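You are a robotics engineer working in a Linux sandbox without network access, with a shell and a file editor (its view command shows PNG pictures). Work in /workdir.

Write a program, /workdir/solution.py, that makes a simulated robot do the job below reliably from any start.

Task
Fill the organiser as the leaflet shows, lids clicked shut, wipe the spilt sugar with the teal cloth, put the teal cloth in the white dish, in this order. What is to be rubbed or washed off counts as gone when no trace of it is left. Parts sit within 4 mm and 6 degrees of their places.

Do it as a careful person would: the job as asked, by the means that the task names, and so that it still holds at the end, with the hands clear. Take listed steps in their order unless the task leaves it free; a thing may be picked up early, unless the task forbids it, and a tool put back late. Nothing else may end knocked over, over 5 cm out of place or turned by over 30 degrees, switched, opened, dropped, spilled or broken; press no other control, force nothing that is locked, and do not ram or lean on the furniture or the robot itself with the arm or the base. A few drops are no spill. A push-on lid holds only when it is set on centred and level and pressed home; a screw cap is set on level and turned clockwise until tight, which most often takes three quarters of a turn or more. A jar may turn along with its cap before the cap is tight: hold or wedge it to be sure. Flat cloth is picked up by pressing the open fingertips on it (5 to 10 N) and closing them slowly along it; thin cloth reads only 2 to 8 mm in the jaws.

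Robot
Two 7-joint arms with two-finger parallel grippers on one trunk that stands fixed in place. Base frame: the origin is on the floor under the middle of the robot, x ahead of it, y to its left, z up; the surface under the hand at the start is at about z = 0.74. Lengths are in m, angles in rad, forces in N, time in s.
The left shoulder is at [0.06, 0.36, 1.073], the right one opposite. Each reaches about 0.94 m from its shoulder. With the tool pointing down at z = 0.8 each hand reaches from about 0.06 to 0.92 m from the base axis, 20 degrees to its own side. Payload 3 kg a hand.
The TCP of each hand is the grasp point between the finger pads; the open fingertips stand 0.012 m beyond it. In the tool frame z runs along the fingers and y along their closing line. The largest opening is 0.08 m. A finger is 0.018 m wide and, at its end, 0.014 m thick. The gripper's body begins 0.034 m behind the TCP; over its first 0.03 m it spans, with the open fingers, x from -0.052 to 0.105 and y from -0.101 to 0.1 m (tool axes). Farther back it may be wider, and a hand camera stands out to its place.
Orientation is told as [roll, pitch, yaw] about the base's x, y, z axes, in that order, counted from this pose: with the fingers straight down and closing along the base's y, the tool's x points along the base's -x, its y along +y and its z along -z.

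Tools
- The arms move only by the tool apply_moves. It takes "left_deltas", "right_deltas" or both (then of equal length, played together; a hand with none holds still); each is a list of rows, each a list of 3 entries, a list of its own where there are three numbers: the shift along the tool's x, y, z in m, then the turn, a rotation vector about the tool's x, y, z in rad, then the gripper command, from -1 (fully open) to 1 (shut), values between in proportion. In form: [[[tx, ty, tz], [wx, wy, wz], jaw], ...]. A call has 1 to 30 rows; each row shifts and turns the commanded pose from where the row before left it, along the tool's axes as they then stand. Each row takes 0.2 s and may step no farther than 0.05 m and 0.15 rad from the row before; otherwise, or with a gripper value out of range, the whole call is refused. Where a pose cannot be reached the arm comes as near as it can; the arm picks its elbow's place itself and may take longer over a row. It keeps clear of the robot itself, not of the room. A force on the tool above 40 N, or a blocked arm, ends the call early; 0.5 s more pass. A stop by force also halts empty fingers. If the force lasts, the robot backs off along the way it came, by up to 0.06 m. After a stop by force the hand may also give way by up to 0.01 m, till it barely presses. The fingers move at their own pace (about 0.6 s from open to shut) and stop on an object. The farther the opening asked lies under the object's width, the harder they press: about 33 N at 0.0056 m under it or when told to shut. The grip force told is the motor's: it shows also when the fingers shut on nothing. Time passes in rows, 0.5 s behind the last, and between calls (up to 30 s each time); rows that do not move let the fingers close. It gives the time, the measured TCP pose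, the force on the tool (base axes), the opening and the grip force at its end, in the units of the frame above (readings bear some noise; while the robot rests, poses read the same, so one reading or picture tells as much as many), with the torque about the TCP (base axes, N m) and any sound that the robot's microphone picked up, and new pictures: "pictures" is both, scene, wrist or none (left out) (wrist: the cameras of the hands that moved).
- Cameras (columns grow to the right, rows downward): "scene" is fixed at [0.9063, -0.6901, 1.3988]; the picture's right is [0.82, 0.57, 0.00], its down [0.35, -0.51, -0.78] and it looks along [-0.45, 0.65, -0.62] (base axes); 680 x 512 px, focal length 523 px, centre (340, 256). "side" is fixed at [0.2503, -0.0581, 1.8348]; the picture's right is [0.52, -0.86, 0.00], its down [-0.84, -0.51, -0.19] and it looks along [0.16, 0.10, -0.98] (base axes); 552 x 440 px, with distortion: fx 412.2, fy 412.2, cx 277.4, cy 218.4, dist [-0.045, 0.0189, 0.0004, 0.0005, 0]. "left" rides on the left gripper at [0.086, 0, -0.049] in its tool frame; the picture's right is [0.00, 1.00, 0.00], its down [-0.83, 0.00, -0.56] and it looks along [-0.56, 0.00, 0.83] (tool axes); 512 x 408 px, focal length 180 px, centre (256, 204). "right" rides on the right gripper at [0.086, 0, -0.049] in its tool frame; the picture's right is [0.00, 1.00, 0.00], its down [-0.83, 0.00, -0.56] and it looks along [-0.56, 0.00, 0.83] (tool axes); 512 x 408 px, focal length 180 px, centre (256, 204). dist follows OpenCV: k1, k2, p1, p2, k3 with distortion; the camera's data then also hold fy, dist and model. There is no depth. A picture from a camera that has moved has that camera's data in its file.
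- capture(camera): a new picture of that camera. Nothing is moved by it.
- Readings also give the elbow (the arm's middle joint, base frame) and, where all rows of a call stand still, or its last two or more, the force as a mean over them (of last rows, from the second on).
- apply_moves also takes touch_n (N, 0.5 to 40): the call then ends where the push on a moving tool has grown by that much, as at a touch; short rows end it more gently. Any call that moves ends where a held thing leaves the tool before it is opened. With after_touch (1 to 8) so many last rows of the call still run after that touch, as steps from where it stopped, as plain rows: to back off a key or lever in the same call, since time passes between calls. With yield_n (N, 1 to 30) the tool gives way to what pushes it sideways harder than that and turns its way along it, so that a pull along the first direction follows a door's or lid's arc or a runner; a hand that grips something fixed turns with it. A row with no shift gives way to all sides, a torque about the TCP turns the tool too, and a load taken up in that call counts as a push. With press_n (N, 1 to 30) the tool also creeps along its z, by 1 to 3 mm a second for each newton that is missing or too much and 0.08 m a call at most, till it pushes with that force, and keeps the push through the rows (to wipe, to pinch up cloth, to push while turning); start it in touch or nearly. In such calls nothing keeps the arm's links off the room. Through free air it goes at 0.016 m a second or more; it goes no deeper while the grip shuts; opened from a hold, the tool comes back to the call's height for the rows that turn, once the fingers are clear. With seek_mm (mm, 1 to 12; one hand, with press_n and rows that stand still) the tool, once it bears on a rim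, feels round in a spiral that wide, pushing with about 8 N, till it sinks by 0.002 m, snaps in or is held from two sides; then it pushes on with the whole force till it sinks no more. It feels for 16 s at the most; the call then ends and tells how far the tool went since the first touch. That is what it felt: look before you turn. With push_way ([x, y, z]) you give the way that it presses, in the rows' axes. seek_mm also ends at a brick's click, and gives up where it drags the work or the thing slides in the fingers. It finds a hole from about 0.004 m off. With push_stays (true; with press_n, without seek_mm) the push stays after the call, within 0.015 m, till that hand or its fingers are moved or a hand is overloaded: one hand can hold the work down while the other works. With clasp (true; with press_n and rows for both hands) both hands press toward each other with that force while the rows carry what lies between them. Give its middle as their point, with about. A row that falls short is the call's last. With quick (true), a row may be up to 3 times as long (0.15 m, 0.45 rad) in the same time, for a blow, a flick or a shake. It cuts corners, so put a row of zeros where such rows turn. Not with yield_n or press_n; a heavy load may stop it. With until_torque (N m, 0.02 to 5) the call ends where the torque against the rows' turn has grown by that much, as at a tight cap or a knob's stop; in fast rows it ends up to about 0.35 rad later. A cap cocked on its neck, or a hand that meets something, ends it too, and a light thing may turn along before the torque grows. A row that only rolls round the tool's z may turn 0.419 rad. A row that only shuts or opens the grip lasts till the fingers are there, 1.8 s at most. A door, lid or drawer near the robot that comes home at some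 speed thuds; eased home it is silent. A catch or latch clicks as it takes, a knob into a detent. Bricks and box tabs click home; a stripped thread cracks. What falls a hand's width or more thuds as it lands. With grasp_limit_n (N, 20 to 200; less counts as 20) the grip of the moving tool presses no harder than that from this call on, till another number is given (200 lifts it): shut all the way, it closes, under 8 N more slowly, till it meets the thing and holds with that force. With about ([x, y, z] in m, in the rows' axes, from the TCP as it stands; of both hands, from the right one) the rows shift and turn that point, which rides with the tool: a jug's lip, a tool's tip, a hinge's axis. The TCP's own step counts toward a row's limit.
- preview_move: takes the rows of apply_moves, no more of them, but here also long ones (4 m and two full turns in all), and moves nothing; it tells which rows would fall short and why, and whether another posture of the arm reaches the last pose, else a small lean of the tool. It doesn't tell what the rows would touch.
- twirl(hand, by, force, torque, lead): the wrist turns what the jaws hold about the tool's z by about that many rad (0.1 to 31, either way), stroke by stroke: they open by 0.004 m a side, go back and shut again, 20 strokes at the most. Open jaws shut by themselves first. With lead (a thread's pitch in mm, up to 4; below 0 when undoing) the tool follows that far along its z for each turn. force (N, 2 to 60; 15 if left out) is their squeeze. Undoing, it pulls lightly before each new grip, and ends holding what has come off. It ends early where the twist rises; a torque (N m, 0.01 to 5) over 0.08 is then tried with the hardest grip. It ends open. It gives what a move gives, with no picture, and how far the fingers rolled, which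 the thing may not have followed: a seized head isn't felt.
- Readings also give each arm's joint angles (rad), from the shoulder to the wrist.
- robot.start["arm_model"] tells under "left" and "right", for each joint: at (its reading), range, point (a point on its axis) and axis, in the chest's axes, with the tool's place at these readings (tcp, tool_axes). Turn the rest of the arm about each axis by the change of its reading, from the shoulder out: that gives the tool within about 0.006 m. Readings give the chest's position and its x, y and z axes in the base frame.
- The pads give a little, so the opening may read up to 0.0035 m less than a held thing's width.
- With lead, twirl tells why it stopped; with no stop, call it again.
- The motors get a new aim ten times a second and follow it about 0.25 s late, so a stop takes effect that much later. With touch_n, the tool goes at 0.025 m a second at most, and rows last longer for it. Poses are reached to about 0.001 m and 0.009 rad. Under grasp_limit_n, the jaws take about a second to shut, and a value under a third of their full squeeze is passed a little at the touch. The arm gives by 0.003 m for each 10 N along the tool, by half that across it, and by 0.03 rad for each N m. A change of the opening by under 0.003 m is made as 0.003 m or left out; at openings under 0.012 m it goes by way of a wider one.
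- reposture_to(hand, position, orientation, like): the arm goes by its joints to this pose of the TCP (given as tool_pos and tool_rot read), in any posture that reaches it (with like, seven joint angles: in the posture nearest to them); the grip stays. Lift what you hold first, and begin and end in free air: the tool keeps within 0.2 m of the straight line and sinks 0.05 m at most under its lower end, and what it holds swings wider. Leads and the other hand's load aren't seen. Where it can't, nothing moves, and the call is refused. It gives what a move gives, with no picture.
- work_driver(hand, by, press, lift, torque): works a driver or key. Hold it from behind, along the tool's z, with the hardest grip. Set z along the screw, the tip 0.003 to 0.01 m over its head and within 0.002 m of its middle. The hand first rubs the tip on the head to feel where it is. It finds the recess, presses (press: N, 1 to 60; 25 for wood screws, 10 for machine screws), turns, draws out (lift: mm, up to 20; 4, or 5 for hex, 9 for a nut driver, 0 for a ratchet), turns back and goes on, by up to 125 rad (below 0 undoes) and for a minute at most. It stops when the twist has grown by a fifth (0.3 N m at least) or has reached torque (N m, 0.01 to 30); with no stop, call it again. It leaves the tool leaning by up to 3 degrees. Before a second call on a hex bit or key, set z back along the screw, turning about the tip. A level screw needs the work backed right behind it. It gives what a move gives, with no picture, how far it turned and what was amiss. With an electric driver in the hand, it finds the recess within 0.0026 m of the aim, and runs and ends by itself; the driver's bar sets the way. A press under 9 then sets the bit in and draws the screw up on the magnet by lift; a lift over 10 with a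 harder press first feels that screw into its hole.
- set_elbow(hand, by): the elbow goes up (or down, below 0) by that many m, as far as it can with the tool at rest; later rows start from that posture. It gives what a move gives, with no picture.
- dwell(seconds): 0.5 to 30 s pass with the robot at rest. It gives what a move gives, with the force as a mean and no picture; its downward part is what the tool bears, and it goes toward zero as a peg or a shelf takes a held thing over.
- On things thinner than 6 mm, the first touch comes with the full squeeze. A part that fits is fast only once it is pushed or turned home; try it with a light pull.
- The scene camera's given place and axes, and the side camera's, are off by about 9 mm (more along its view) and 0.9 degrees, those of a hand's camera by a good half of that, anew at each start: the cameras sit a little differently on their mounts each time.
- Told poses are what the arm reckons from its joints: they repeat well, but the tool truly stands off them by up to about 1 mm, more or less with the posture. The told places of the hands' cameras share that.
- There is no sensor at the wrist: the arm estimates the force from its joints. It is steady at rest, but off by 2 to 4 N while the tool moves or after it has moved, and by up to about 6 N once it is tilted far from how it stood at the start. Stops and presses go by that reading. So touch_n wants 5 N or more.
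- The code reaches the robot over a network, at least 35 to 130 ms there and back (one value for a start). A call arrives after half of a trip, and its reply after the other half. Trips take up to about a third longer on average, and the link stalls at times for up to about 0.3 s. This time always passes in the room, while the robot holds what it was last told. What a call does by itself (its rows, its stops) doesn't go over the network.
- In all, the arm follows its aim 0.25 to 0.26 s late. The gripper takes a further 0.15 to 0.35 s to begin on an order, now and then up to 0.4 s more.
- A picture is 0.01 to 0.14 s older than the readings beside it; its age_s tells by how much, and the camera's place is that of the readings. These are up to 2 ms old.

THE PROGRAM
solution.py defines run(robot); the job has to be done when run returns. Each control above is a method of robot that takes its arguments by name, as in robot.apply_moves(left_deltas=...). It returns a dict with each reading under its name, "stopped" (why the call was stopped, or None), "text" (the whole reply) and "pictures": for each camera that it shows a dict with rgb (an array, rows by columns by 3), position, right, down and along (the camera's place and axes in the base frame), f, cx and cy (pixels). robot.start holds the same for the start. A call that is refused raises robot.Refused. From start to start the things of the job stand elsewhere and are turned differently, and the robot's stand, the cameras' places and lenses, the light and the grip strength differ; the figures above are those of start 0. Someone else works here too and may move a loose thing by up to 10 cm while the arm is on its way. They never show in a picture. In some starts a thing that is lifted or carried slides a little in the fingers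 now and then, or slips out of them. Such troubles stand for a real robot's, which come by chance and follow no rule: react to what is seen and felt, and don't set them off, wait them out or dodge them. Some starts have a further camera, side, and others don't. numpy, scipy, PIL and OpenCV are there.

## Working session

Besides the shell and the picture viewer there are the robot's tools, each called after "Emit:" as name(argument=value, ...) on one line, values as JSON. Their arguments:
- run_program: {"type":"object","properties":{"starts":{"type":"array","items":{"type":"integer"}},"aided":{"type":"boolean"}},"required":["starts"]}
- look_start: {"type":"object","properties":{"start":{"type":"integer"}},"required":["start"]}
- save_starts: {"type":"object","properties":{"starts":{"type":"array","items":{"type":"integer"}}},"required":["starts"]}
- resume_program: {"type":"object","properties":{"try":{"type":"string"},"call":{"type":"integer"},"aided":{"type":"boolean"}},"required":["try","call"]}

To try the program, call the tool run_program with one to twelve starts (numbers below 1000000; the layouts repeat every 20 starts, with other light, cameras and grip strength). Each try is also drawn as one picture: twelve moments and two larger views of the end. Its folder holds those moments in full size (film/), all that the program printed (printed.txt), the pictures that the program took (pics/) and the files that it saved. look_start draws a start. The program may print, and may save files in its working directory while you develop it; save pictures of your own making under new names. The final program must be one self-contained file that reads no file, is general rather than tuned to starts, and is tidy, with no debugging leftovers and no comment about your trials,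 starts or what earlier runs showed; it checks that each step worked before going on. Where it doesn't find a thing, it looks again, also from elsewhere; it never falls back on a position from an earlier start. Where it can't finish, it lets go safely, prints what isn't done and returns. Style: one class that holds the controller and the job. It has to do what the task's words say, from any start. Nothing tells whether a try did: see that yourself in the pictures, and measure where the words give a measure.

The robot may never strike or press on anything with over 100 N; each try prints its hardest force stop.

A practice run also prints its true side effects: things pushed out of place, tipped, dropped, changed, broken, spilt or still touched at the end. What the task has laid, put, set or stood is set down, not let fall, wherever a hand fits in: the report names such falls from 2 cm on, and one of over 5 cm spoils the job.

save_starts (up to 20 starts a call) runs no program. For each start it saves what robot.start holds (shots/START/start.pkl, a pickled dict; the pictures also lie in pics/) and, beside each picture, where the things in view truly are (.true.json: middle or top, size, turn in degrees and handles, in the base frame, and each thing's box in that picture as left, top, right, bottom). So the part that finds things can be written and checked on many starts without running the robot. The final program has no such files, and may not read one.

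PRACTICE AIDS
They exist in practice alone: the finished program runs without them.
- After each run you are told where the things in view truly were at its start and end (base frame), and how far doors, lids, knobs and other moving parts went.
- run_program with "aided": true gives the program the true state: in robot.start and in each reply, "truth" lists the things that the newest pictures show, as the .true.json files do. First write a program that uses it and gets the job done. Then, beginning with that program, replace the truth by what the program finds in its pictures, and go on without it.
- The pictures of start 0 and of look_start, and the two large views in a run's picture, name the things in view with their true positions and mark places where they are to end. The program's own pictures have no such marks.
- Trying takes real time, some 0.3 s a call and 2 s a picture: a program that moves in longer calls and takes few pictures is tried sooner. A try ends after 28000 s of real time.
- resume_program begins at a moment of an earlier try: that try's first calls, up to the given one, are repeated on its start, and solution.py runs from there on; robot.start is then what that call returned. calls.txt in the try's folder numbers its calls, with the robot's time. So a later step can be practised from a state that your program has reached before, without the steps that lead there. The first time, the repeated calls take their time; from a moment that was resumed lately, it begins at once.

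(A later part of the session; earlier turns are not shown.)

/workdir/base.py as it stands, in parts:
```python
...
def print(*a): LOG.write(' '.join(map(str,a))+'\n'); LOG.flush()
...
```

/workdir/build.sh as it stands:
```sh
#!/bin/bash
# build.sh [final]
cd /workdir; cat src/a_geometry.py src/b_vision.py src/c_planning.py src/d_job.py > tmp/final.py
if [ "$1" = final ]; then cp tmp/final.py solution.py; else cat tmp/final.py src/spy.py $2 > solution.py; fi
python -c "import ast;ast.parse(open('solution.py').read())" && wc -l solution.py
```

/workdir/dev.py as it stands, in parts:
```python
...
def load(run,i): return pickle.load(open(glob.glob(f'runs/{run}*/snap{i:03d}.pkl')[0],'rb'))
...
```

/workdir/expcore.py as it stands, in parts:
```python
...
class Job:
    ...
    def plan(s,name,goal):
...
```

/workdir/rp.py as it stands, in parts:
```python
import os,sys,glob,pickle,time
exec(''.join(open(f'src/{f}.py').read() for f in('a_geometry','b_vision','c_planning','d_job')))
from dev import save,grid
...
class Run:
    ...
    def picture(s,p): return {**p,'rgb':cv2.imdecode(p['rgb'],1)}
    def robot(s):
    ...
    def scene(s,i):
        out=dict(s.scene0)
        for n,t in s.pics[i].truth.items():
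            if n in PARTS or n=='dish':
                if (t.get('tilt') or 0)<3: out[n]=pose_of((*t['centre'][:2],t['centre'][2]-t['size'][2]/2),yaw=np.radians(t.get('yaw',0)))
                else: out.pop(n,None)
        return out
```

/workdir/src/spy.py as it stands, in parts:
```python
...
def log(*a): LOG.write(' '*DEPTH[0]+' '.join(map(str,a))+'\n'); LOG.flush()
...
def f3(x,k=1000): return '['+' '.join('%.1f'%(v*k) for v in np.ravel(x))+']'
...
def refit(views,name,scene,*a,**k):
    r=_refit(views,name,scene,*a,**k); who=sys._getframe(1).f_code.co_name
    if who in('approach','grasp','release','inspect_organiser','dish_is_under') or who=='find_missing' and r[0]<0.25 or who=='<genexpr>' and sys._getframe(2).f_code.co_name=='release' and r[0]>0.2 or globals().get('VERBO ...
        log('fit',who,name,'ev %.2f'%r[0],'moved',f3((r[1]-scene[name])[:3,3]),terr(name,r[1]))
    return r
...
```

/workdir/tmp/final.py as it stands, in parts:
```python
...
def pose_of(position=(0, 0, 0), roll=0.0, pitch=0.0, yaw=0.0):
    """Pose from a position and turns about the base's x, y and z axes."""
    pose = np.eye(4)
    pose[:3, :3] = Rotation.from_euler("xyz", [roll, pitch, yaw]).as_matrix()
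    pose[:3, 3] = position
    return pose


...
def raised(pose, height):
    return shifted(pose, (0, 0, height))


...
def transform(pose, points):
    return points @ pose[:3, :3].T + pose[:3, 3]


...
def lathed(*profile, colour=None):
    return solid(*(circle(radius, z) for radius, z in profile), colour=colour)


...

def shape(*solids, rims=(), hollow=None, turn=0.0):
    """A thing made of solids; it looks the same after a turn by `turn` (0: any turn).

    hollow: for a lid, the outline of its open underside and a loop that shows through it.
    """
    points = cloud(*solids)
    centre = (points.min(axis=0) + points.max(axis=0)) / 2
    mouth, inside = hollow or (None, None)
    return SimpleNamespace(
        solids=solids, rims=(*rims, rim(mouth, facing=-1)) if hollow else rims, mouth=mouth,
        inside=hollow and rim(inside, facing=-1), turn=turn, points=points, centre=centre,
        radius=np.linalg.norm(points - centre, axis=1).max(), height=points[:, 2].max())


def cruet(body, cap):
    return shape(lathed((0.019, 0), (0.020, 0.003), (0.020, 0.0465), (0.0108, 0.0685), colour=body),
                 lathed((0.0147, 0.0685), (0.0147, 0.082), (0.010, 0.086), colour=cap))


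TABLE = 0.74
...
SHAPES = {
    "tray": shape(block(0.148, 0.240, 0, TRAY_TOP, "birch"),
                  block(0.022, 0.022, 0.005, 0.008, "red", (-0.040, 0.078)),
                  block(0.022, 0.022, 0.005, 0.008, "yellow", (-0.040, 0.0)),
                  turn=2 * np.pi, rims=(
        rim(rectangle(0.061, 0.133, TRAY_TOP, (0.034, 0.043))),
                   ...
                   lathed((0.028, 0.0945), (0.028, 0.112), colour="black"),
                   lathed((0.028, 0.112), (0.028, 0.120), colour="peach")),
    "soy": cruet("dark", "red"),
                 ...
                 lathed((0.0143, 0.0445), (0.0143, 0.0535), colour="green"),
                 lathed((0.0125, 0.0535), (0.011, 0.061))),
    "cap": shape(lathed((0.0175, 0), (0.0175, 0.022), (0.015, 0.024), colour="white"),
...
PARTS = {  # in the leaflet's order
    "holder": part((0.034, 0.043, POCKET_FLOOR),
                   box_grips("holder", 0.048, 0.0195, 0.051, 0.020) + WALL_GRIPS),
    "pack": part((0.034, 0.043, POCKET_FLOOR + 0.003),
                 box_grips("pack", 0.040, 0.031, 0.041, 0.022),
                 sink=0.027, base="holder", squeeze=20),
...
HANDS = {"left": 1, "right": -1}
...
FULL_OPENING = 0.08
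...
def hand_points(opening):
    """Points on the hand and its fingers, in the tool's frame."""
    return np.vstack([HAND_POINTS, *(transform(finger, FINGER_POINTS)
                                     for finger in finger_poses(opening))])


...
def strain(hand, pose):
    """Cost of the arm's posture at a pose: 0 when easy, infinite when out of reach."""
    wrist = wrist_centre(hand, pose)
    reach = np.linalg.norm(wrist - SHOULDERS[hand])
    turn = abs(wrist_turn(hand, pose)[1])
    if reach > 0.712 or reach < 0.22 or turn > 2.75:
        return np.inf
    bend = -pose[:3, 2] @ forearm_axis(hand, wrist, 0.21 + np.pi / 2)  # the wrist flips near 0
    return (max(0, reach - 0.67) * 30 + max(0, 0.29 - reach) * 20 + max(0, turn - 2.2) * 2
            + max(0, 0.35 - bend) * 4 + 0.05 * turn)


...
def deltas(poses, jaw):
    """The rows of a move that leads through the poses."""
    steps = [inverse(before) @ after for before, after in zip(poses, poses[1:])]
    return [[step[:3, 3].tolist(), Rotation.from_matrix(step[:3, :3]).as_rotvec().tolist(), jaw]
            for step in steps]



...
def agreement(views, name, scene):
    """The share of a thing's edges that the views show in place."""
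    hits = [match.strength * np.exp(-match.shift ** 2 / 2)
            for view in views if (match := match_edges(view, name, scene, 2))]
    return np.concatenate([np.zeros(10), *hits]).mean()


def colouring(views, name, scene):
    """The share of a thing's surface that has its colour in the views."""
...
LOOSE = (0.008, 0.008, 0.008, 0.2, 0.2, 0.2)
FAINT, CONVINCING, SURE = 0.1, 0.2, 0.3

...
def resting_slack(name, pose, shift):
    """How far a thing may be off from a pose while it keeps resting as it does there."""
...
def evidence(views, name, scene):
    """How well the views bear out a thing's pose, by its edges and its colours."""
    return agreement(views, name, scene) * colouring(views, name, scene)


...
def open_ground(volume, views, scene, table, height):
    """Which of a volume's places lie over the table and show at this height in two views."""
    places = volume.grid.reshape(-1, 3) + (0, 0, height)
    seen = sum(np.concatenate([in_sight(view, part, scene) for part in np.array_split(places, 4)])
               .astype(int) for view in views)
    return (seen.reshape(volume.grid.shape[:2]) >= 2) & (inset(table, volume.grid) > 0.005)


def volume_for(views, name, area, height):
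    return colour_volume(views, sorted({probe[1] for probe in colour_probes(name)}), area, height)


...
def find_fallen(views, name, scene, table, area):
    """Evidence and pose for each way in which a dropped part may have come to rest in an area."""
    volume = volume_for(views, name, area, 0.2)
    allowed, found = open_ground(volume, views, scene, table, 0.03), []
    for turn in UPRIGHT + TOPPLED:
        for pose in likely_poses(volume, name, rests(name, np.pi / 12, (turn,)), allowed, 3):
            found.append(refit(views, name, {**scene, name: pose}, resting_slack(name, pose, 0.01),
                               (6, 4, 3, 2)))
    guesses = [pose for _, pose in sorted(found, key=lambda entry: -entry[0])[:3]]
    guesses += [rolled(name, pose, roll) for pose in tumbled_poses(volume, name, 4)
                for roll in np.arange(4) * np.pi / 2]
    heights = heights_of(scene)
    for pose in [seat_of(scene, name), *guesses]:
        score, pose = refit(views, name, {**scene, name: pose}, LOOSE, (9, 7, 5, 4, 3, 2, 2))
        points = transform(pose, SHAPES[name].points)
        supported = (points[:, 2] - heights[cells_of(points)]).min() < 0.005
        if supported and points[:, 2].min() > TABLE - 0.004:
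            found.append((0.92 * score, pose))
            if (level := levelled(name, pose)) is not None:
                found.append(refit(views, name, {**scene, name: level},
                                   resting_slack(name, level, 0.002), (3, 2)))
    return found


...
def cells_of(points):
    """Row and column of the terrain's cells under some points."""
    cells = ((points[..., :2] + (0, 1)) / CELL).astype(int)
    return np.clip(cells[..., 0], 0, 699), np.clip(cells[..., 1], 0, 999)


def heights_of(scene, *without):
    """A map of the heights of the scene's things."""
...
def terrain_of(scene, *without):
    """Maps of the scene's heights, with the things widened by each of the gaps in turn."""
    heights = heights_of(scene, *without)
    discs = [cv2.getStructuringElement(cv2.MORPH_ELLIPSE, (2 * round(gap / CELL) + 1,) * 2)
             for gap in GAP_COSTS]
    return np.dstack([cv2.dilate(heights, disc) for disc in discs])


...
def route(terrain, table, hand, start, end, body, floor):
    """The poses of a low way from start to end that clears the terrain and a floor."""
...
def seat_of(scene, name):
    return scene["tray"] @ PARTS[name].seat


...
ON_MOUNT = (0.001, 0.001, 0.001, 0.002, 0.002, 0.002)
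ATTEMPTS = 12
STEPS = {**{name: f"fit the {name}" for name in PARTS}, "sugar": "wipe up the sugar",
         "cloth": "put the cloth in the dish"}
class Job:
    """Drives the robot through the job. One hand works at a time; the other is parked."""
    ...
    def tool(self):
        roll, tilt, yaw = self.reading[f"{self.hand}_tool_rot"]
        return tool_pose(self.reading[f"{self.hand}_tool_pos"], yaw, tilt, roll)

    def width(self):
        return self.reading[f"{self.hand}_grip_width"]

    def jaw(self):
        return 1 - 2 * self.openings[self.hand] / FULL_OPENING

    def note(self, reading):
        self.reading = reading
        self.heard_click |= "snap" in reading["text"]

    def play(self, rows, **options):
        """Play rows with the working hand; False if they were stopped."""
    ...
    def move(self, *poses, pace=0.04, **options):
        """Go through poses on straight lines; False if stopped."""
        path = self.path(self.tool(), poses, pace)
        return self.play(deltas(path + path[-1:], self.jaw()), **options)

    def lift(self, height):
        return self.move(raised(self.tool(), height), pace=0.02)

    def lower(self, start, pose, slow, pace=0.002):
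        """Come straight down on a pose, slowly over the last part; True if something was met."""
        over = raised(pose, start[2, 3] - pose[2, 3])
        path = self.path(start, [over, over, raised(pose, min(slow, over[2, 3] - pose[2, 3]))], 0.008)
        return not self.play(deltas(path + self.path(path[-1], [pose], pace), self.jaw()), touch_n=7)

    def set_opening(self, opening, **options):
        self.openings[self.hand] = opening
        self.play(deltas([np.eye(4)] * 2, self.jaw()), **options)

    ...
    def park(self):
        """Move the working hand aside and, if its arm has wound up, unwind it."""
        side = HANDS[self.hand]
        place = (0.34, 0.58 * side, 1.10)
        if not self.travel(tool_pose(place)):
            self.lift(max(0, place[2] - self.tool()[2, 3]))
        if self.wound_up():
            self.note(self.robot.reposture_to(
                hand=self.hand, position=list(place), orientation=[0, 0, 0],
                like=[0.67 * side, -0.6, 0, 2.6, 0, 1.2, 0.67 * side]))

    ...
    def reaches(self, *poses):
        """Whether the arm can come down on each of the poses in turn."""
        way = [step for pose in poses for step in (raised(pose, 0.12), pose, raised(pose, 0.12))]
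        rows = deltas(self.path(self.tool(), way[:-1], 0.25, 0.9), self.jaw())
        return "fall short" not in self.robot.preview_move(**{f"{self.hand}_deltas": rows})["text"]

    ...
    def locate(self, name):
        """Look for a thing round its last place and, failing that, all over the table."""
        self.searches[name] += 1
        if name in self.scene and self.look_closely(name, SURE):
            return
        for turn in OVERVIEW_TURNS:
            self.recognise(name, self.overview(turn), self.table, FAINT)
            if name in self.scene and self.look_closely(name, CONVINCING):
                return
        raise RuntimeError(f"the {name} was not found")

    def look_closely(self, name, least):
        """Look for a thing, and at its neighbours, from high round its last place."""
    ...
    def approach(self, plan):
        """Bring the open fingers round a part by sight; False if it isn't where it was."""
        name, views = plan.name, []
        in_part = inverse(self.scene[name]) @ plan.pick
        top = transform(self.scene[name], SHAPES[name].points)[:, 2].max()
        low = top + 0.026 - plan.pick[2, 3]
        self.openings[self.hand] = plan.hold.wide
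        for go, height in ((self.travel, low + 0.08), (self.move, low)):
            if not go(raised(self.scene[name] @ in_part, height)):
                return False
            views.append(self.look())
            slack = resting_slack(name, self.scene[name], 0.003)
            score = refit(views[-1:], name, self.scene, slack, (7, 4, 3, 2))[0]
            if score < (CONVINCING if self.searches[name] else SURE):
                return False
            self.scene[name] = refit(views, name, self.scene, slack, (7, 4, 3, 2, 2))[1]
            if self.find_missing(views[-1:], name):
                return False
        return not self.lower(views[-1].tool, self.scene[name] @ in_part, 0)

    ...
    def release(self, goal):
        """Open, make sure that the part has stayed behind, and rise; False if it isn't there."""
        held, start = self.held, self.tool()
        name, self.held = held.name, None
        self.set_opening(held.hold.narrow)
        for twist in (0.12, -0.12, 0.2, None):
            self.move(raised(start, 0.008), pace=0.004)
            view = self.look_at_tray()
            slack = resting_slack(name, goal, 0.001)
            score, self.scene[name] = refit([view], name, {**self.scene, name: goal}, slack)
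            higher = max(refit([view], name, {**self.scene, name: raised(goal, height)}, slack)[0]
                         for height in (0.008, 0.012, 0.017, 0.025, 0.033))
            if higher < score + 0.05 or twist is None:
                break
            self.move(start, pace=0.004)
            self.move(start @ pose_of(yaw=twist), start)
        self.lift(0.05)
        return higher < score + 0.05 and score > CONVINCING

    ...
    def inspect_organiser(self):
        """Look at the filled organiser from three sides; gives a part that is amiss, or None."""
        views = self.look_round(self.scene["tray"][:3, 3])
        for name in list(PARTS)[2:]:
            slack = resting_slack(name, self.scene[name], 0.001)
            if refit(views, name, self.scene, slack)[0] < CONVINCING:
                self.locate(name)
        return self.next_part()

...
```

```bash
cd /workdir && awk '/#23[5-9]|#24[0-9]|#25[0-9]/{f=1} /#262/{f=0} f' runs/024_start14/log.txt | cut -c1-330 | head -70
```

```text
   #235 pic 75 right
   #236  right=13 t 519.1 [704.9 39.1 1006.5] [0.3 2.7 118.8] F [-1.4 -0.1 -0.1] w 0.0519 q3 1.11  
   #237 pic 76 right
    found soy 0.38 next 0.10 [650.1 123.4 760.0]
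   < recognise soy True err[0.1 -0.6 0.0] tilt 90/90 cpu 2.9
  < look_closely  True  cpu 3.8
 < locate  None  cpu 3.8
< bring_on  None RESULT err[-70.4 -121.2 29.0] tilt 0/90 cpu 10.7
> bring_on soy
  #238  right=30 t 529.3 [354.4 -560.8 1097.0] [0.4 -0.5 4.1] F [0.3 1.4 -1.3] w 0.0519 q3 2.24  
  #239  right=4 t 530.6 [341.4 -581.5 1097.4] [0.0 -0.2 0.3] F [-0.3 1.2 -1.1] w 0.0519 q3 2.24  
  #240 reposture_to hand=right position=3 orientation=3 like=7 t 535.9 [339.6 -579.7 1100.0] [0.0 -0.2 0.0] F [-0.4 0.0 -1.0] w 0.0519 q3 -0.02  
 < choose list20 plan(('soy', 'left', 12) seat c1.5 -118/-36>-130/54 [577.8 0.6 827.3])  cpu 0.1
 > approach plan(('soy', 'left', 12) seat c1.5 -118/-36>-130/54 [577.8 0.6 827.3])
  #243  left=29 t 542.8 [667.4 157.9 885.1] [-0.1 -35.9 -117.7] F [0.1 -1.5 1.3] w 0.0526 q3 -2.19  
  #244 pic 77 left
  fit approach soy ev 0.38 moved [-0.9 -1.3 0.0] err[-0.2 -2.2 0.0] tilt 90/90
  fit approach soy ev 0.38 moved [-0.9 -1.2 0.0] err[-0.2 -2.2 0.0] tilt 90/90
  #245  left=3 t 544.2 [668.3 154.6 805.8] [-0.2 -36.1 -118.9] F [1.3 -0.5 -1.1] w 0.0526 q3 -2.28  
  #246 pic 78 left
  fit approach soy ev 0.25 moved [-1.3 0.3 0.0] err[-1.2 -2.1 0.0] tilt 90/90
  fit approach soy ev 0.36 moved [-0.7 0.2 0.0] err[-0.8 -2.0 0.0] tilt 90/90
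  #247  touch_n=7 left=10 t 547.5 [667.4 156.8 763.4] [-0.1 -36.1 -118.9] F [0.1 -1.2 -0.4] w 0.0526 q3 -2.28  
 < approach  True  cpu 0.4
 > grasp plan(('soy', 'left', 12) seat c1.5 -118/-36>-130/54 [577.8 0.6 827.3])
  #248  grasp_limit_n=40 left=1 t 549.2 [667.4 156.8 763.5] [-0.2 -36.1 -118.9] F [-0.1 -0.8 -0.2] w 0.0281 q3 -2.28  
  #249 pic 79 left
  fit grasp soy ev 0.13 moved [0.0 0.8 0.0] err[-0.6 -1.3 0.0] tilt 90/90
  fit grasp soy ev 0.18 moved [-0.6 -0.4 -0.2] err[-1.2 -1.7 0.1] tilt 90/90
 < grasp  True  cpu 0.1
 > set_down . 0.011999999999999999
  #250  left=18 t 553.0 [570.2 25.4 918.0] [1.2 45.2 -128.0] F [-0.3 2.3 0.3] w 0.0279 q3 -1.66  ['left hand out of reach, approached as far as the arm can: row 14 (row 14: joint 1 at its end (1 is at the shoulder); short by 0.004 m and 0.017 rad)']
 < set_down  FAIL  cpu 0.1
 > let_go
  #251  left=15 t 554.3 [567.5 21.1 925.5] [1.1 45.1 -128.2] F [-1.0 2.0 -0.2] w 0.0279 q3 -1.56  ['left hand out of reach, approached as far as the arm can: row 3 (row 3: joint 1 at its end (1 is at the shoulder); short by 0.02 m and 0.0 rad)']
  #252  touch_n=7 left=30 t 555.0 [567.8 21.4 925.1] [1.2 45.0 -128.1] F [-1.6 1.5 0.4] w 0.0279 q3 -1.54  ['left hand out of reach, approached as far as the arm can: row 1 (row 1: joint 1 at its end (1 is at the shoulder); short by 0.008 m and 0.0 rad)']
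  #253  touch_n=7 left=30 t 561.0 [566.3 19.4 840.4] [1.1 45.0 -128.2] F [-0.1 0.8 1.3] w 0.0279 q3 -1.58 STOP 
  MOVED soy [0.565, 0.018, 0.803] [0.562, 0.013, 0.801] 0
  #254  left=1 t 562.2 [566.7 20.5 840.3] [1.1 45.0 -128.2] F [-0.1 1.4 2.8] w 0.0529 q3 -1.58  
 < let_go  None  cpu 0.1
 > locate soy
  > look_closely soy 0.3
   #255  left=30 t 569.6 [338.8 578.2 1100.8] [0.0 -0.1 0.2] F [-0.3 1.0 0.4] w 0.0529 q3 -0.93  
   #256  left=3 t 571.5 [338.0 579.2 1100.7] [-0.1 -0.1 0.3] F [0.0 0.6 0.1] w 0.0529 q3 -0.93  
   #257 reposture_to hand=left position=3 orientation=3 like=7 t 573.1 [340.1 579.7 1099.6] [-0.1 0.0 0.1] F [-0.6 0.3 0.3] w 0.0529 q3 -0.78  
   #258  left=28 t 579.4 [602.6 101.8 1006.2] [0.0 3.0 -114.6] F [-1.1 -0.3 -0.3] w 0.0529 q3 -0.92  
   #259 pic 80 left
   #260  left=13 t 582.7 [580.4 -11.3 993.0] [-0.1 31.5 -62.9] F [-1.5 -0.4 -0.1] w 0.0529 q3 -0.89  
   #261 pic 81 left
```

```bash
cd /workdir && awk '/#16[0-9]/{f=1} /#188/{f=0} f' runs/024_start10/log.txt | cut -c1-330 | grep -v "fit \|pic " | head -70; grep preview runs/024_start10/log.txt | cut -c1-220
```

```text
  #161  left=4 t 322.3 [296.0 -131.7 827.4] [-0.1 27.0 -130.1] F [1.5 2.5 -1.3] w 0.0581 q3 0.28  
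  #163  touch_n=7 left=10 t 325.6 [296.5 -131.1 783.7] [-0.1 27.0 -130.1] F [1.4 3.0 0.0] w 0.0581 q3 0.26  
 < approach  True  cpu 0.3
 > grasp plan(('pot', 'left', 9) seat c1.0 -130/27>-140/27 [478.9 -53.2 789.8])
  #164  grasp_limit_n=40 left=1 t 326.8 [296.5 -131.1 783.8] [-0.1 27.0 -130.1] F [1.6 2.9 0.1] w 0.0327 q3 0.26  
 < grasp  True  cpu 0.1
 > set_down . 0.011999999999999999
  #166  left=16 t 330.8 [478.3 -52.8 821.4] [0.0 27.1 -139.8] F [2.3 0.1 -1.3] w 0.0327 q3 0.13  
  < measure_hold . None err[0.5 0.6 -0.5] cpu 0.2
  #168  touch_n=7 left=16 t 335.1 [479.7 -53.6 790.0] [0.0 27.1 -139.8] F [1.2 2.4 1.1] w 0.0327 q3 0.11 STOP 
 < set_down  True  cpu 0.3
 > release .
  #169  left=1 t 336.3 [479.8 -53.6 790.0] [0.0 27.1 -139.8] F [1.2 2.3 0.9] w 0.0456 q3 0.11  
  #170  left=4 t 337.7 [479.0 -53.6 798.5] [0.0 27.1 -139.8] F [0.3 1.5 0.2] w 0.0456 q3 0.12  
  #172  left=4 t 339.3 [478.8 -53.4 847.7] [0.0 27.1 -139.8] F [1.6 1.4 0.5] w 0.0456 q3 0.15  
 < release  True  cpu 0.1
< bring_on  None RESULT err[-0.9 0.8 -0.5] cpu 1.5
> bring_on cap
 < choose list360 plan(('cap', 'left', 7) seat c0.6 -150/9>-150/9 [479.6 -52.5 809.6])  cpu 0.0
 > approach plan(('cap', 'left', 7) seat c0.6 -150/9>-150/9 [479.6 -52.5 809.6])
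  #175  left=19 t 346.4 [316.3 -324.2 886.5] [-0.2 8.9 -150.4] F [1.4 2.6 -0.2] w 0.0585 q3 1.49  ['left hand out of reach, approached as far as the arm can: row 18 (row 18: the arm would meet the other arm; short by 0.017 m and 0.0 rad)']
 < approach  FAIL  cpu 0.1
 > let_go
 < let_go  None  cpu 0.0
 > locate cap
  > look_closely cap 0.3
   #176  left=30 t 353.8 [375.8 341.1 1048.7] [-0.3 2.4 -39.3] F [1.9 2.0 0.2] w 0.0585 q3 2.16  
   #177  left=13 t 357.7 [336.9 580.8 1098.8] [-0.1 0.2 0.0] F [1.3 2.5 0.1] w 0.0585 q3 2.21  
   #178 reposture_to hand=left position=3 orientation=3 like=7 t 364.0 [340.2 580.1 1099.9] [0.2 0.2 0.1] F [0.9 0.9 -0.1] w 0.0585 q3 -0.78  
   #179  right=20 t 368.7 [347.5 -226.7 1047.1] [0.0 2.8 -72.2] F [0.8 -0.9 2.1] w 0.0676 q3 0.96  
   #181  right=13 t 372.1 [348.1 -335.3 992.1] [0.1 31.6 -20.6] F [0.5 -1.5 -1.1] w 0.0676 q3 1.01  
   #183  right=12 t 375.3 [231.9 -363.9 1086.7] [-0.1 2.9 25.2] F [-0.1 -3.0 0.8] w 0.0676 q3 0.37  
   #185  right=13 t 378.7 [313.7 -416.8 1047.7] [0.1 2.8 88.1] F [-1.0 -0.6 -2.5] w 0.0676 q3 0.15  
    found cap 0.61 next 0.03 [317.5 -323.1 752.0]
   < recognise cap True err[0.5 0.8 0.0] cpu 2.0
  < look_closely  True  cpu 2.8
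 < locate  None  cpu 2.8
< bring_on  None RESULT err[163.1 271.8 50.5] cpu 3.5
> bring_on cap
  #187  right=16 t 385.5 [340.7 -580.1 1099.9] [0.0 -0.1 0.2] F [1.2 0.2 -0.4] w 0.0676 q3 0.22  
  #188 preview left hand would fall short: row 4, 5 (row 4: the arm would meet the other arm; short by 0.058 m and 0.175 rad; another posture of the arm reaches the last pose)
  #191 preview left hand would fall short: row 4, 5 (row 4: the arm would meet the other arm; short by 0.082 m and 0.244 rad; another posture of the arm reaches the last pose)
  #194 preview left hand would fall short: row 4, 5 (row 4: the arm would meet the other arm; short by 0.082 m and 0.035 rad; another posture of the arm reaches the last pose)
  #197 preview left hand would fall short: row 4, 5 (row 4: the arm would meet the other arm; short by 0.045 m and 0.14 rad; another posture of the arm reaches the last pose)
  #200 preview left hand would fall short: row 4, 5 (row 4: the arm would meet the other arm; short by 0.137 m and 0.436 rad; another posture of the arm reaches the last pose)
  #203 preview left hand would fall short: row 4 (row 4: the arm would meet the other arm; short by 0.023 m and 0.07 rad; another posture of the arm reaches the last pose)
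  #206 preview left hand would fall short: row 4, 5 (row 4: the arm would meet the other arm; short by 0.082 m and 0.244 rad; another posture of the arm reaches the last pose)
  #209 preview left hand would fall short: row 4, 5 (row 4: the arm would meet the other arm; short by 0.073 m and 0.035 rad; another posture of the arm reaches the last pose)
```

```bash
cd /workdir && cat > tmp/q.py <<'EOF'
import pickle,sys,glob,numpy as np
np.set_printoptions(suppress=True,precision=2,linewidth=200)
def calls(d):
    with open(d+'/rec.pkl','rb') as f:
        while True:
            try: yield pickle.load(f)
            except EOFError: return
st=pickle.load(open('shots/0/start.pkl','rb'))
am=st['arm_model']
for h in am:
    js=am[h]['joints'] if isinstance(am[h],dict) and 'joints' in am[h] else am[h]
    print(h,[j['range'] for j in js] if isinstance(js,list) else js.keys())
for d in sorted(glob.glob('runs/024*')):
    show=0
    for i,(n,k,r) in enumerate(calls(d)):
        if n=='reposture_to': h=k['hand']; show=2; print(d[9:],i,h,'before',np.array(last[h+'_joint angles']),'after',np.array(r[h+'_joint angles']),end=' ')
        if n=='apply_moves' and show and h+'_deltas' in k: print('next',np.array(r[h+'_joint angles']),np.array(r[h+'_tool_pos'])); show=0
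        if 'left_joint angles' in r: last=r
    if show: print()
EOF
python tmp/q.py | cut -c1-260 | head -60
```

```text
left dict_keys(['at', 'range', 'point', 'axis', 'slides', 'tcp', 'tool_axes'])
right dict_keys(['at', 'range', 'point', 'axis', 'slides', 'tcp', 'tool_axes'])
start10 178 left before [-2.35  1.47  2.21  2.48 -0.98  1.85  0.26] after [ 0.3  -0.92 -0.78  2.55 -0.61  1.39 -0.11] next [ 0.29 -0.92 -0.78  2.55 -0.6   1.38 -0.12] [0.34 0.58 1.1 ]
start10 190 left before [ 0.29 -0.92 -0.78  2.55 -0.6   1.38 -0.12] after [ 0.29 -0.92 -0.78  2.55 -0.6   1.38 -0.12] next [ 0.3  -0.92 -0.78  2.54 -0.61  1.39 -0.11] [0.34 0.58 1.1 ]
start10 193 left before [ 0.3  -0.92 -0.78  2.54 -0.61  1.39 -0.11] after [ 0.3  -0.92 -0.78  2.54 -0.61  1.39 -0.11] next [ 0.29 -0.92 -0.78  2.55 -0.6   1.38 -0.12] [0.34 0.58 1.1 ]
start10 196 left before [ 0.29 -0.92 -0.78  2.55 -0.6   1.38 -0.12] after [ 0.29 -0.92 -0.78  2.55 -0.6   1.38 -0.12] next [ 0.29 -0.92 -0.78  2.54 -0.6   1.39 -0.11] [0.34 0.58 1.1 ]
start10 199 left before [ 0.29 -0.92 -0.78  2.54 -0.6   1.39 -0.11] after [ 0.29 -0.92 -0.78  2.54 -0.6   1.39 -0.11] next [ 0.29 -0.92 -0.78  2.55 -0.6   1.38 -0.12] [0.34 0.58 1.1 ]
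start10 202 left before [ 0.29 -0.92 -0.78  2.55 -0.6   1.38 -0.12] after [ 0.29 -0.92 -0.78  2.55 -0.6   1.38 -0.12] next [ 0.29 -0.91 -0.78  2.54 -0.6   1.39 -0.11] [0.34 0.58 1.1 ]
start10 205 left before [ 0.29 -0.91 -0.78  2.54 -0.6   1.39 -0.11] after [ 0.29 -0.91 -0.78  2.54 -0.6   1.39 -0.11] next [ 0.29 -0.92 -0.78  2.55 -0.6   1.38 -0.12] [0.34 0.58 1.1 ]
start10 208 left before [ 0.29 -0.92 -0.78  2.55 -0.6   1.38 -0.12] after [ 0.29 -0.92 -0.78  2.54 -0.6   1.39 -0.12] next [ 0.29 -0.92 -0.77  2.55 -0.6   1.38 -0.12] [0.34 0.58 1.1 ]
start10 211 left before [ 0.29 -0.92 -0.77  2.55 -0.6   1.38 -0.12] after [ 0.29 -0.92 -0.77  2.55 -0.6   1.38 -0.12] next [ 1.49  0.21 -0.58  2.27  0.42  0.51 -0.75] [ 0.41 -0.09  0.94]
start10 231 left before [ 1.8   0.75 -2.57  2.57  0.4   1.26 -1.03] after [ 0.3  -0.92 -0.78  2.55 -0.61  1.39 -0.11] next [ 1.1   0.38 -0.33  2.07  0.18  0.72  0.3 ] [ 0.48 -0.05  0.89]
start13 103 left before [ 0.3  -0.92 -0.78  2.54 -0.6   1.4  -0.11] after [ 0.3  -0.92 -0.78  2.54 -0.6   1.39 -0.11] start13 151 right before [-2.58  1.16  2.24  2.51 -0.81  1.58  0.07] after [-0.64 -0.62 -0.02  2.59 -0.01  1.18 -0.66] next [ 0.05  0.37  0.61
start13 202 right before [ 0.52 -1.13 -0.89  2.52 -0.78  1.55  0.06] after [-0.65 -0.62 -0.02  2.59 -0.01  1.18 -0.66] next [ 0.01  0.67  0.44  1.71 -0.37  0.84  0.26] [ 0.68 -0.1   0.87]
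start13 296 left before [ 0.26 -0.9  -0.76  2.56 -0.58  1.36 -0.14] after [ 0.29 -0.91 -0.78  2.55 -0.6   1.38 -0.12] 
start14 155 right before [-2.59  1.16  2.24  2.52 -0.81  1.58  0.07] after [-0.64 -0.63 -0.02  2.59 -0.01  1.18 -0.65] next [ 0.01  0.61  0.78  1.54 -0.41  1.18  1.71] [0.61 0.04 1.01]
start14 166 right before [-2.59  1.15  2.24  2.51 -0.8   1.58  0.07] after [-0.65 -0.63 -0.02  2.59 -0.01  1.18 -0.65] next [-0.38 -0.06  0.49  2.11  0.08  1.62  0.08] [ 0.47 -0.3   1.06]
start14 228 right before [-2.59  1.18  2.24  2.52 -0.81  1.59  0.09] after [-0.65 -0.62 -0.02  2.58 -0.01  1.18 -0.65] next [-0.05  0.53  0.91  1.69 -0.41  1.15  1.58] [0.55 0.07 1.02]
start14 240 right before [-2.6   1.14  2.24  2.52 -0.8   1.55  0.06] after [-0.65 -0.63 -0.02  2.59 -0.01  1.18 -0.66] start14 257 left before [ 0.79 -1.45 -0.93  2.48 -0.97  1.84  0.26] after [ 0.29 -0.92 -0.78  2.55 -0.6   1.38 -0.11] next [ 1.31  0.35 -0.92
start14 268 left before [ 1.76  0.78 -2.54  2.57  0.43  1.28 -1.06] after [ 0.3  -0.92 -0.78  2.54 -0.6   1.39 -0.12] next [ 1.04  0.36 -0.46  1.95  0.21  0.87 -0.03] [0.56 0.01 0.95]
start14 310 left before [ 0.24 -0.89 -0.75  2.56 -0.57  1.35 -0.15] after [ 0.29 -0.92 -0.78  2.55 -0.6   1.38 -0.12] next [ 1.    0.13 -0.11  2.32 -0.39  0.33  0.7 ] [ 0.43 -0.1   0.97]
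start18 133 left before [ 0.24 -0.89 -0.74  2.55 -0.56  1.36 -0.15] after [ 0.29 -0.92 -0.78  2.55 -0.6   1.38 -0.12] next [ 1.37  0.16 -0.31  2.16 -0.36  0.89 -1.26] [ 0.37 -0.1   0.97]
start18 247 right before [-1.53 -0.85  0.71  2.56  0.53  1.33 -1.15] after [-0.64 -0.63 -0.02  2.59 -0.01  1.18 -0.65] 
start2 184 right before [-2.58  1.15  2.24  2.51 -0.8   1.58  0.07] after [-0.65 -0.63 -0.02  2.59 -0.01  1.18 -0.65] next [-0.2   0.35  0.58  2.35 -0.38  0.53  0.68] [ 0.53 -0.15  0.85]
start2 215 right before [-2.59  1.15  2.23  2.52 -0.8   1.57  0.07] after [-0.65 -0.62 -0.02  2.59 -0.01  1.18 -0.65] next [-0.06  0.44  1.05  2.11 -0.35  0.92  1.14] [0.37 0.1  0.94]
start4 32 left before [ 0.19 -0.85 -0.71  2.56 -0.53  1.33 -0.18] after [ 0.29 -0.91 -0.78  2.55 -0.59  1.38 -0.12] next [ 0.7   0.85 -0.54  1.36  0.46  1.05  0.15] [0.76 0.14 0.9 ]
start4 231 left before [ 0.41 -0.99 -0.85  2.52 -0.68  1.45 -0.05] after [ 0.3  -0.92 -0.78  2.54 -0.6   1.39 -0.12] start4 249 right before [-2.6   1.15  2.24  2.51 -0.8   1.57  0.07] after [-0.65 -0.63 -0.02  2.59 -0.01  1.18 -0.65] next [-0.11  0.44  0.48  
start4 280 left before [ 0.53 -1.13 -0.89  2.52 -0.78  1.55  0.06] after [ 0.3  -0.92 -0.78  2.55 -0.6   1.38 -0.12] 
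start5 151 left before [ 0.2  -0.86 -0.71  2.56 -0.54  1.34 -0.18] after [ 0.3  -0.92 -0.78  2.55 -0.6   1.38 -0.12] next [ 1.17 -0.53 -1.25  2.4  -0.66  1.04 -1.1 ] [0.52 0.43 1.01]
start5 223 left before [ 1.77  0.76 -2.55  2.56  0.41  1.28 -1.04] after [ 0.29 -0.91 -0.77  2.55 -0.59  1.38 -0.12] next [ 0.92  0.13 -0.85  2.49  0.17  0.58 -0.03] [0.53 0.34 0.89]
```

```bash
cd /workdir && python - <<'EOF'
def sub(f,a,b,n=1):
    s=open(f).read(); assert s.count(a)>=1,(f,a); assert n!=1 or s.count(a)==1,(f,a,s.count(a)); open(f,'w').write(s.replace(a,b))
G,V,P,J=('src/%s.py'%x for x in('a_geometry','b_vision','c_planning','d_job'))
sub(G,'def shape(*solids, rims=(), hollow=None, turn=0.0):','def shape(*solids, rims=(), hollow=None, turn=0.0, contrast=0.6):')
sub(G,'''    hollow: for a lid, the outline of its open underside and a loop that shows through it.
''','''    hollow: for a lid, the outline of its open underside and a loop that shows through it.
    contrast: how plainly its edges and colours show in a good picture.
''')
sub(G,'''        radius=np.linalg.norm(points - centre, axis=1).max(), height=points[:, 2].max())''','''        radius=np.linalg.norm(points - centre, axis=1).max(), height=points[:, 2].max(),
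        contrast=contrast)''')
sub(G,'''(0.010, 0.086), colour=cap))''','''(0.010, 0.086), colour=cap),
                 contrast=0.38)''')
sub(G,'''lathed((0.028, 0.112), (0.028, 0.120), colour="peach")),''','''lathed((0.028, 0.112), (0.028, 0.120), colour="peach"), contrast=0.46),''')
sub(G,'''lathed((0.0125, 0.0535), (0.011, 0.061))),''','''lathed((0.0125, 0.0535), (0.011, 0.061)), contrast=0.38),''')
sub(G,'''    return (max(0, reach - 0.67) * 30 + max(0, 0.29 - reach) * 20 + max(0, turn - 2.2) * 2
            + max(0, 0.35 - bend) * 4 + 0.05 * turn)''','''    across = -HANDS[hand] * pose[1, 3]
    return (max(0, reach - 0.67) * 30 + max(0, 0.29 - reach) * 20 + max(0, turn - 2.2) * 2
            + max(0, 0.35 - bend) * 4 + max(0, across - 0.2) * 25 + 0.05 * turn)''')
sub(V,'FAINT, CONVINCING, SURE = 0.1, 0.2, 0.3','FAINT, CONVINCING, SURE = 0.2, 0.35, 0.52')
sub(V,'''    """How well the views bear out a thing's pose, by its edges and its colours."""
    return agreement(views, name, scene) * colouring(views, name, scene)''','''    """How well the views bear out a thing's pose: about 1 where it plainly shows there."""
    return agreement(views, name, scene) * colouring(views, name, scene) / SHAPES[name].contrast''')
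sub(V,'''    volume = volume_for(views, name, area, 0.2)
    allowed, found = open_ground(volume, views, scene, table, 0.03), []
''','''    volume, heights = volume_for(views, name, area, 0.2), heights_of(scene)
    allowed = open_ground(volume, views, scene, table, 0.03)
    allowed &= heights[cells_of(volume.grid)] < TABLE + 0.001
    seat = seat_of(scene, name)
    found = [refit(views, name, {**scene, name: seat}, resting_slack(name, seat, 0.001))]
''')
sub(V,'''    heights = heights_of(scene)
    for pose in [seat_of(scene, name), *guesses]:''','''    for pose in [seat, *guesses]:''')
sub(J,'like=[0.67 * side, -0.6, 0, 2.6, 0, 1.2, 0.67 * side]','like=PARKED_JOINTS')
sub(J,'''ATTEMPTS = 12
''','''PARKED_JOINTS = [-0.67, -0.6, 0, 2.6, 0, 1.2, -0.67]
ATTEMPTS = 12
''')
sub(J,'''        if name in self.scene and self.look_closely(name, SURE):
            return''','''        if name in self.scene and self.searches[name] % 4 and self.look_closely(name, SURE):
            return''')
sub(J,'''        for name in list(PARTS)[2:]:
            slack''','''        for name in ("cover", "flask", "soy", "vinegar", "cap"):
            slack''')
sub(J,'''        return not self.lower(views[-1].tool, self.scene[name] @ in_part, 0)''','''        return (self.reaches(plan.pick, plan.place)
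                and not self.lower(views[-1].tool, self.scene[name] @ in_part, 0))''')
sub(J,'if higher < score + 0.05 or twist is None:','if higher < score + 0.1 or twist is None:')
sub(J,'return higher < score + 0.05 and score > CONVINCING','return higher < score + 0.1 and score > CONVINCING')
EOF
sed -i 's/who==.find_missing. and r\[0\]<0.25/who=="find_missing" and r[0]<0.4/; s/and r\[0\]>0.2 or globals/and r[0]>0.6 or globals/' src/spy.py; grep -n "find_missing" src/spy.py | cut -c1-250
grep -h -A2 "fit release" runs/024*/log.txt | grep -B1 "genexpr" | cut -c1-100 | head -50
```

```text
53:        JOB[0]=self; quiet=name in('recognise','find_missing','measure_hold','reaches','choose','seated')
63:        if not(name=='find_missing' and not r): log('<',name,show(a[0]) if a and quiet else '','FAIL' if r is False or r is np.False_ else show(r),ex,'cpu %.1f'%(time.process_time()-t))
66:for _n in ('survey calibrate recognise locate look_closely find_missing choose bring_on drag approach grasp measure_hold set_down release press_home inspect_organiser take_cloth wipe_up_sugar rub put_cloth_in_dish dish_is_under lay_cloth let_go').
70:    if who in('approach','grasp','release','inspect_organiser','dish_is_under') or who=="find_missing" and r[0]<0.4 or who=='<genexpr>' and sys._getframe(2).f_code.co_name=='release' and r[0]>0.6 or globals().get('VERBOSE'):
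  fit release holder ev 0.46 moved [0.3 0.4 0.0] err[0.3 0.2 -0.2][-0.3]
  fit <genexpr> holder ev 0.29 moved [0.3 0.6 0.0] err[0.3 0.5 7.8][0.2]
  fit <genexpr> holder ev 0.24 moved [0.6 0.3 0.0] err[0.7 0.2 11.8][0.1]
--
  fit release pot ev 0.46 moved [0.6 -0.1 0.0] err[-0.3 0.7 -0.5]
  fit <genexpr> pot ev 0.27 moved [0.1 -0.1 0.0] err[-0.8 0.7 7.5]
  fit <genexpr> pot ev 0.24 moved [-0.3 -0.4 0.0] err[-1.2 0.4 11.5]
--
  fit release cap ev 0.27 moved [0.3 -0.3 0.0] err[0.0 0.3 -0.5]
  fit <genexpr> cap ev 0.23 moved [0.1 -0.5 0.0] err[-0.2 0.1 11.5]
--
  fit release holder ev 0.59 moved [0.3 0.7 0.0] err[-0.9 -0.3 -0.2][0.1]
  fit <genexpr> holder ev 0.31 moved [2.7 1.1 0.0] err[1.5 0.1 7.8][0.2]
--
  fit release pot ev 0.30 moved [0.3 -0.1 0.0] err[-1.0 -0.0 -0.5]
  fit <genexpr> pot ev 0.21 moved [0.3 -0.0 0.0] err[-1.0 0.1 7.5]
--
  fit release pot ev 0.41 moved [-0.7 -0.0 0.0] err[0.0 0.2 -0.5]
  fit <genexpr> pot ev 0.24 moved [0.1 0.5 0.0] err[0.8 0.7 7.5]
--
  fit release pack ev 0.59 moved [-0.1 0.2 0.0] err[0.3 -0.8 -1.5][-0.0]
  fit <genexpr> pack ev 0.21 moved [0.4 0.6 0.0] err[0.9 -0.4 6.5][-0.7]
--
  fit release pot ev 0.40 moved [-0.4 0.1 0.0] err[0.7 -0.1 -0.5]
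  fit <genexpr> pot ev 0.21 moved [-0.5 -0.2 0.0] err[0.7 -0.5 7.5]
--
  fit release pot ev 0.45 moved [-0.5 -0.7 0.0] err[0.6 -0.4 -0.5]
  fit <genexpr> pot ev 0.26 moved [-0.4 -0.5 0.0] err[0.7 -0.2 7.5]
  fit <genexpr> pot ev 0.23 moved [0.5 0.0 0.0] err[1.6 0.2 11.5]
```

```bash
cd /workdir && cat > src/inject.py <<'EOF'
# ---- development only: the program itself opens its hand on the way, to practise recovery
_travel=Job.travel; PLAN={}
def travel(self,end):
    if not PLAN:
        g=PLAN['g']=np.random.default_rng(SEED+zlib.crc32(self.robot.start['pictures']['left']['rgb'][:4].tobytes()))
        PLAN['drops']=list(g.choice(CHOICE,NDROP,replace=False)); log('INJECT plan',*PLAN['drops'])
    g=PLAN['g']
    if self.held and self.held.name in PLAN['drops'] and np.linalg.norm((end-self.tool())[:2,3])>0.06:
        name=self.held.name; PLAN['drops'].remove(name)
        load=transform(self.held.pose,SHAPES[self.held.shape].points[::3])
        way=route(terrain_of(self.scene,name),self.table,self.hand,self.tool(),end,np.vstack([hand_points(self.width()),load]),TABLE)
        path=self.path(self.tool(),way,0.04); k=int(g.integers(len(path)//3,len(path)-2))
        if g.random()<HARSH and name!='cloth':
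            self.play(deltas(path[:k+1],self.jaw())); T=self.tool(); tilt=g.uniform(0.6,1.0)*g.choice([-1,1])
            opts=[raised(T,0.05)@pose_of(pitch=s*tilt) for s in (1,-1)]
            T2=min(opts,key=lambda P:strain(self.hand,P)+3*(P[2,2]>-0.4)); self.move(raised(T,0.05),T2); self.set_opening(FULL_OPENING); how='harsh'
        else:
            self.play(deltas(path[:k+1],self.jaw())[-26:] if k<=26 else deltas(path[:k+1],self.jaw())) if k>26 else None
            self.play((deltas(path[:k+1],self.jaw()) if k<=26 else [])[:-1]+deltas(path[k-1:k+2],-1)); self.openings[self.hand]=FULL_OPENING; how='moving'
        self.note(self.robot.dwell(seconds=1.0)); self.lift(0.09); self.set_opening(0)
        log('INJECT',name,how,'at',f3(self.tool()[:3,3])); return False
    return _travel(self,end)
Job.travel=travel
EOF
cat > mkinj.sh <<'EOF'
#!/bin/bash
# mkinj.sh SEED NDROP HARSH [names...]
s=$1; n=$2; h=$3; shift 3; c=${*:-holder pack cover flask soy vinegar pot cap cloth}
(echo "SEED,NDROP,HARSH,CHOICE=$s,$n,$h,'$c'.split()"; cat /workdir/src/inject.py) > /workdir/tmp/inj.py; /workdir/build.sh dev tmp/inj.py
EOF
chmod +x mkinj.sh; ./mkinj.sh 1 4 0.4
```

```text
1947 solution.py
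```

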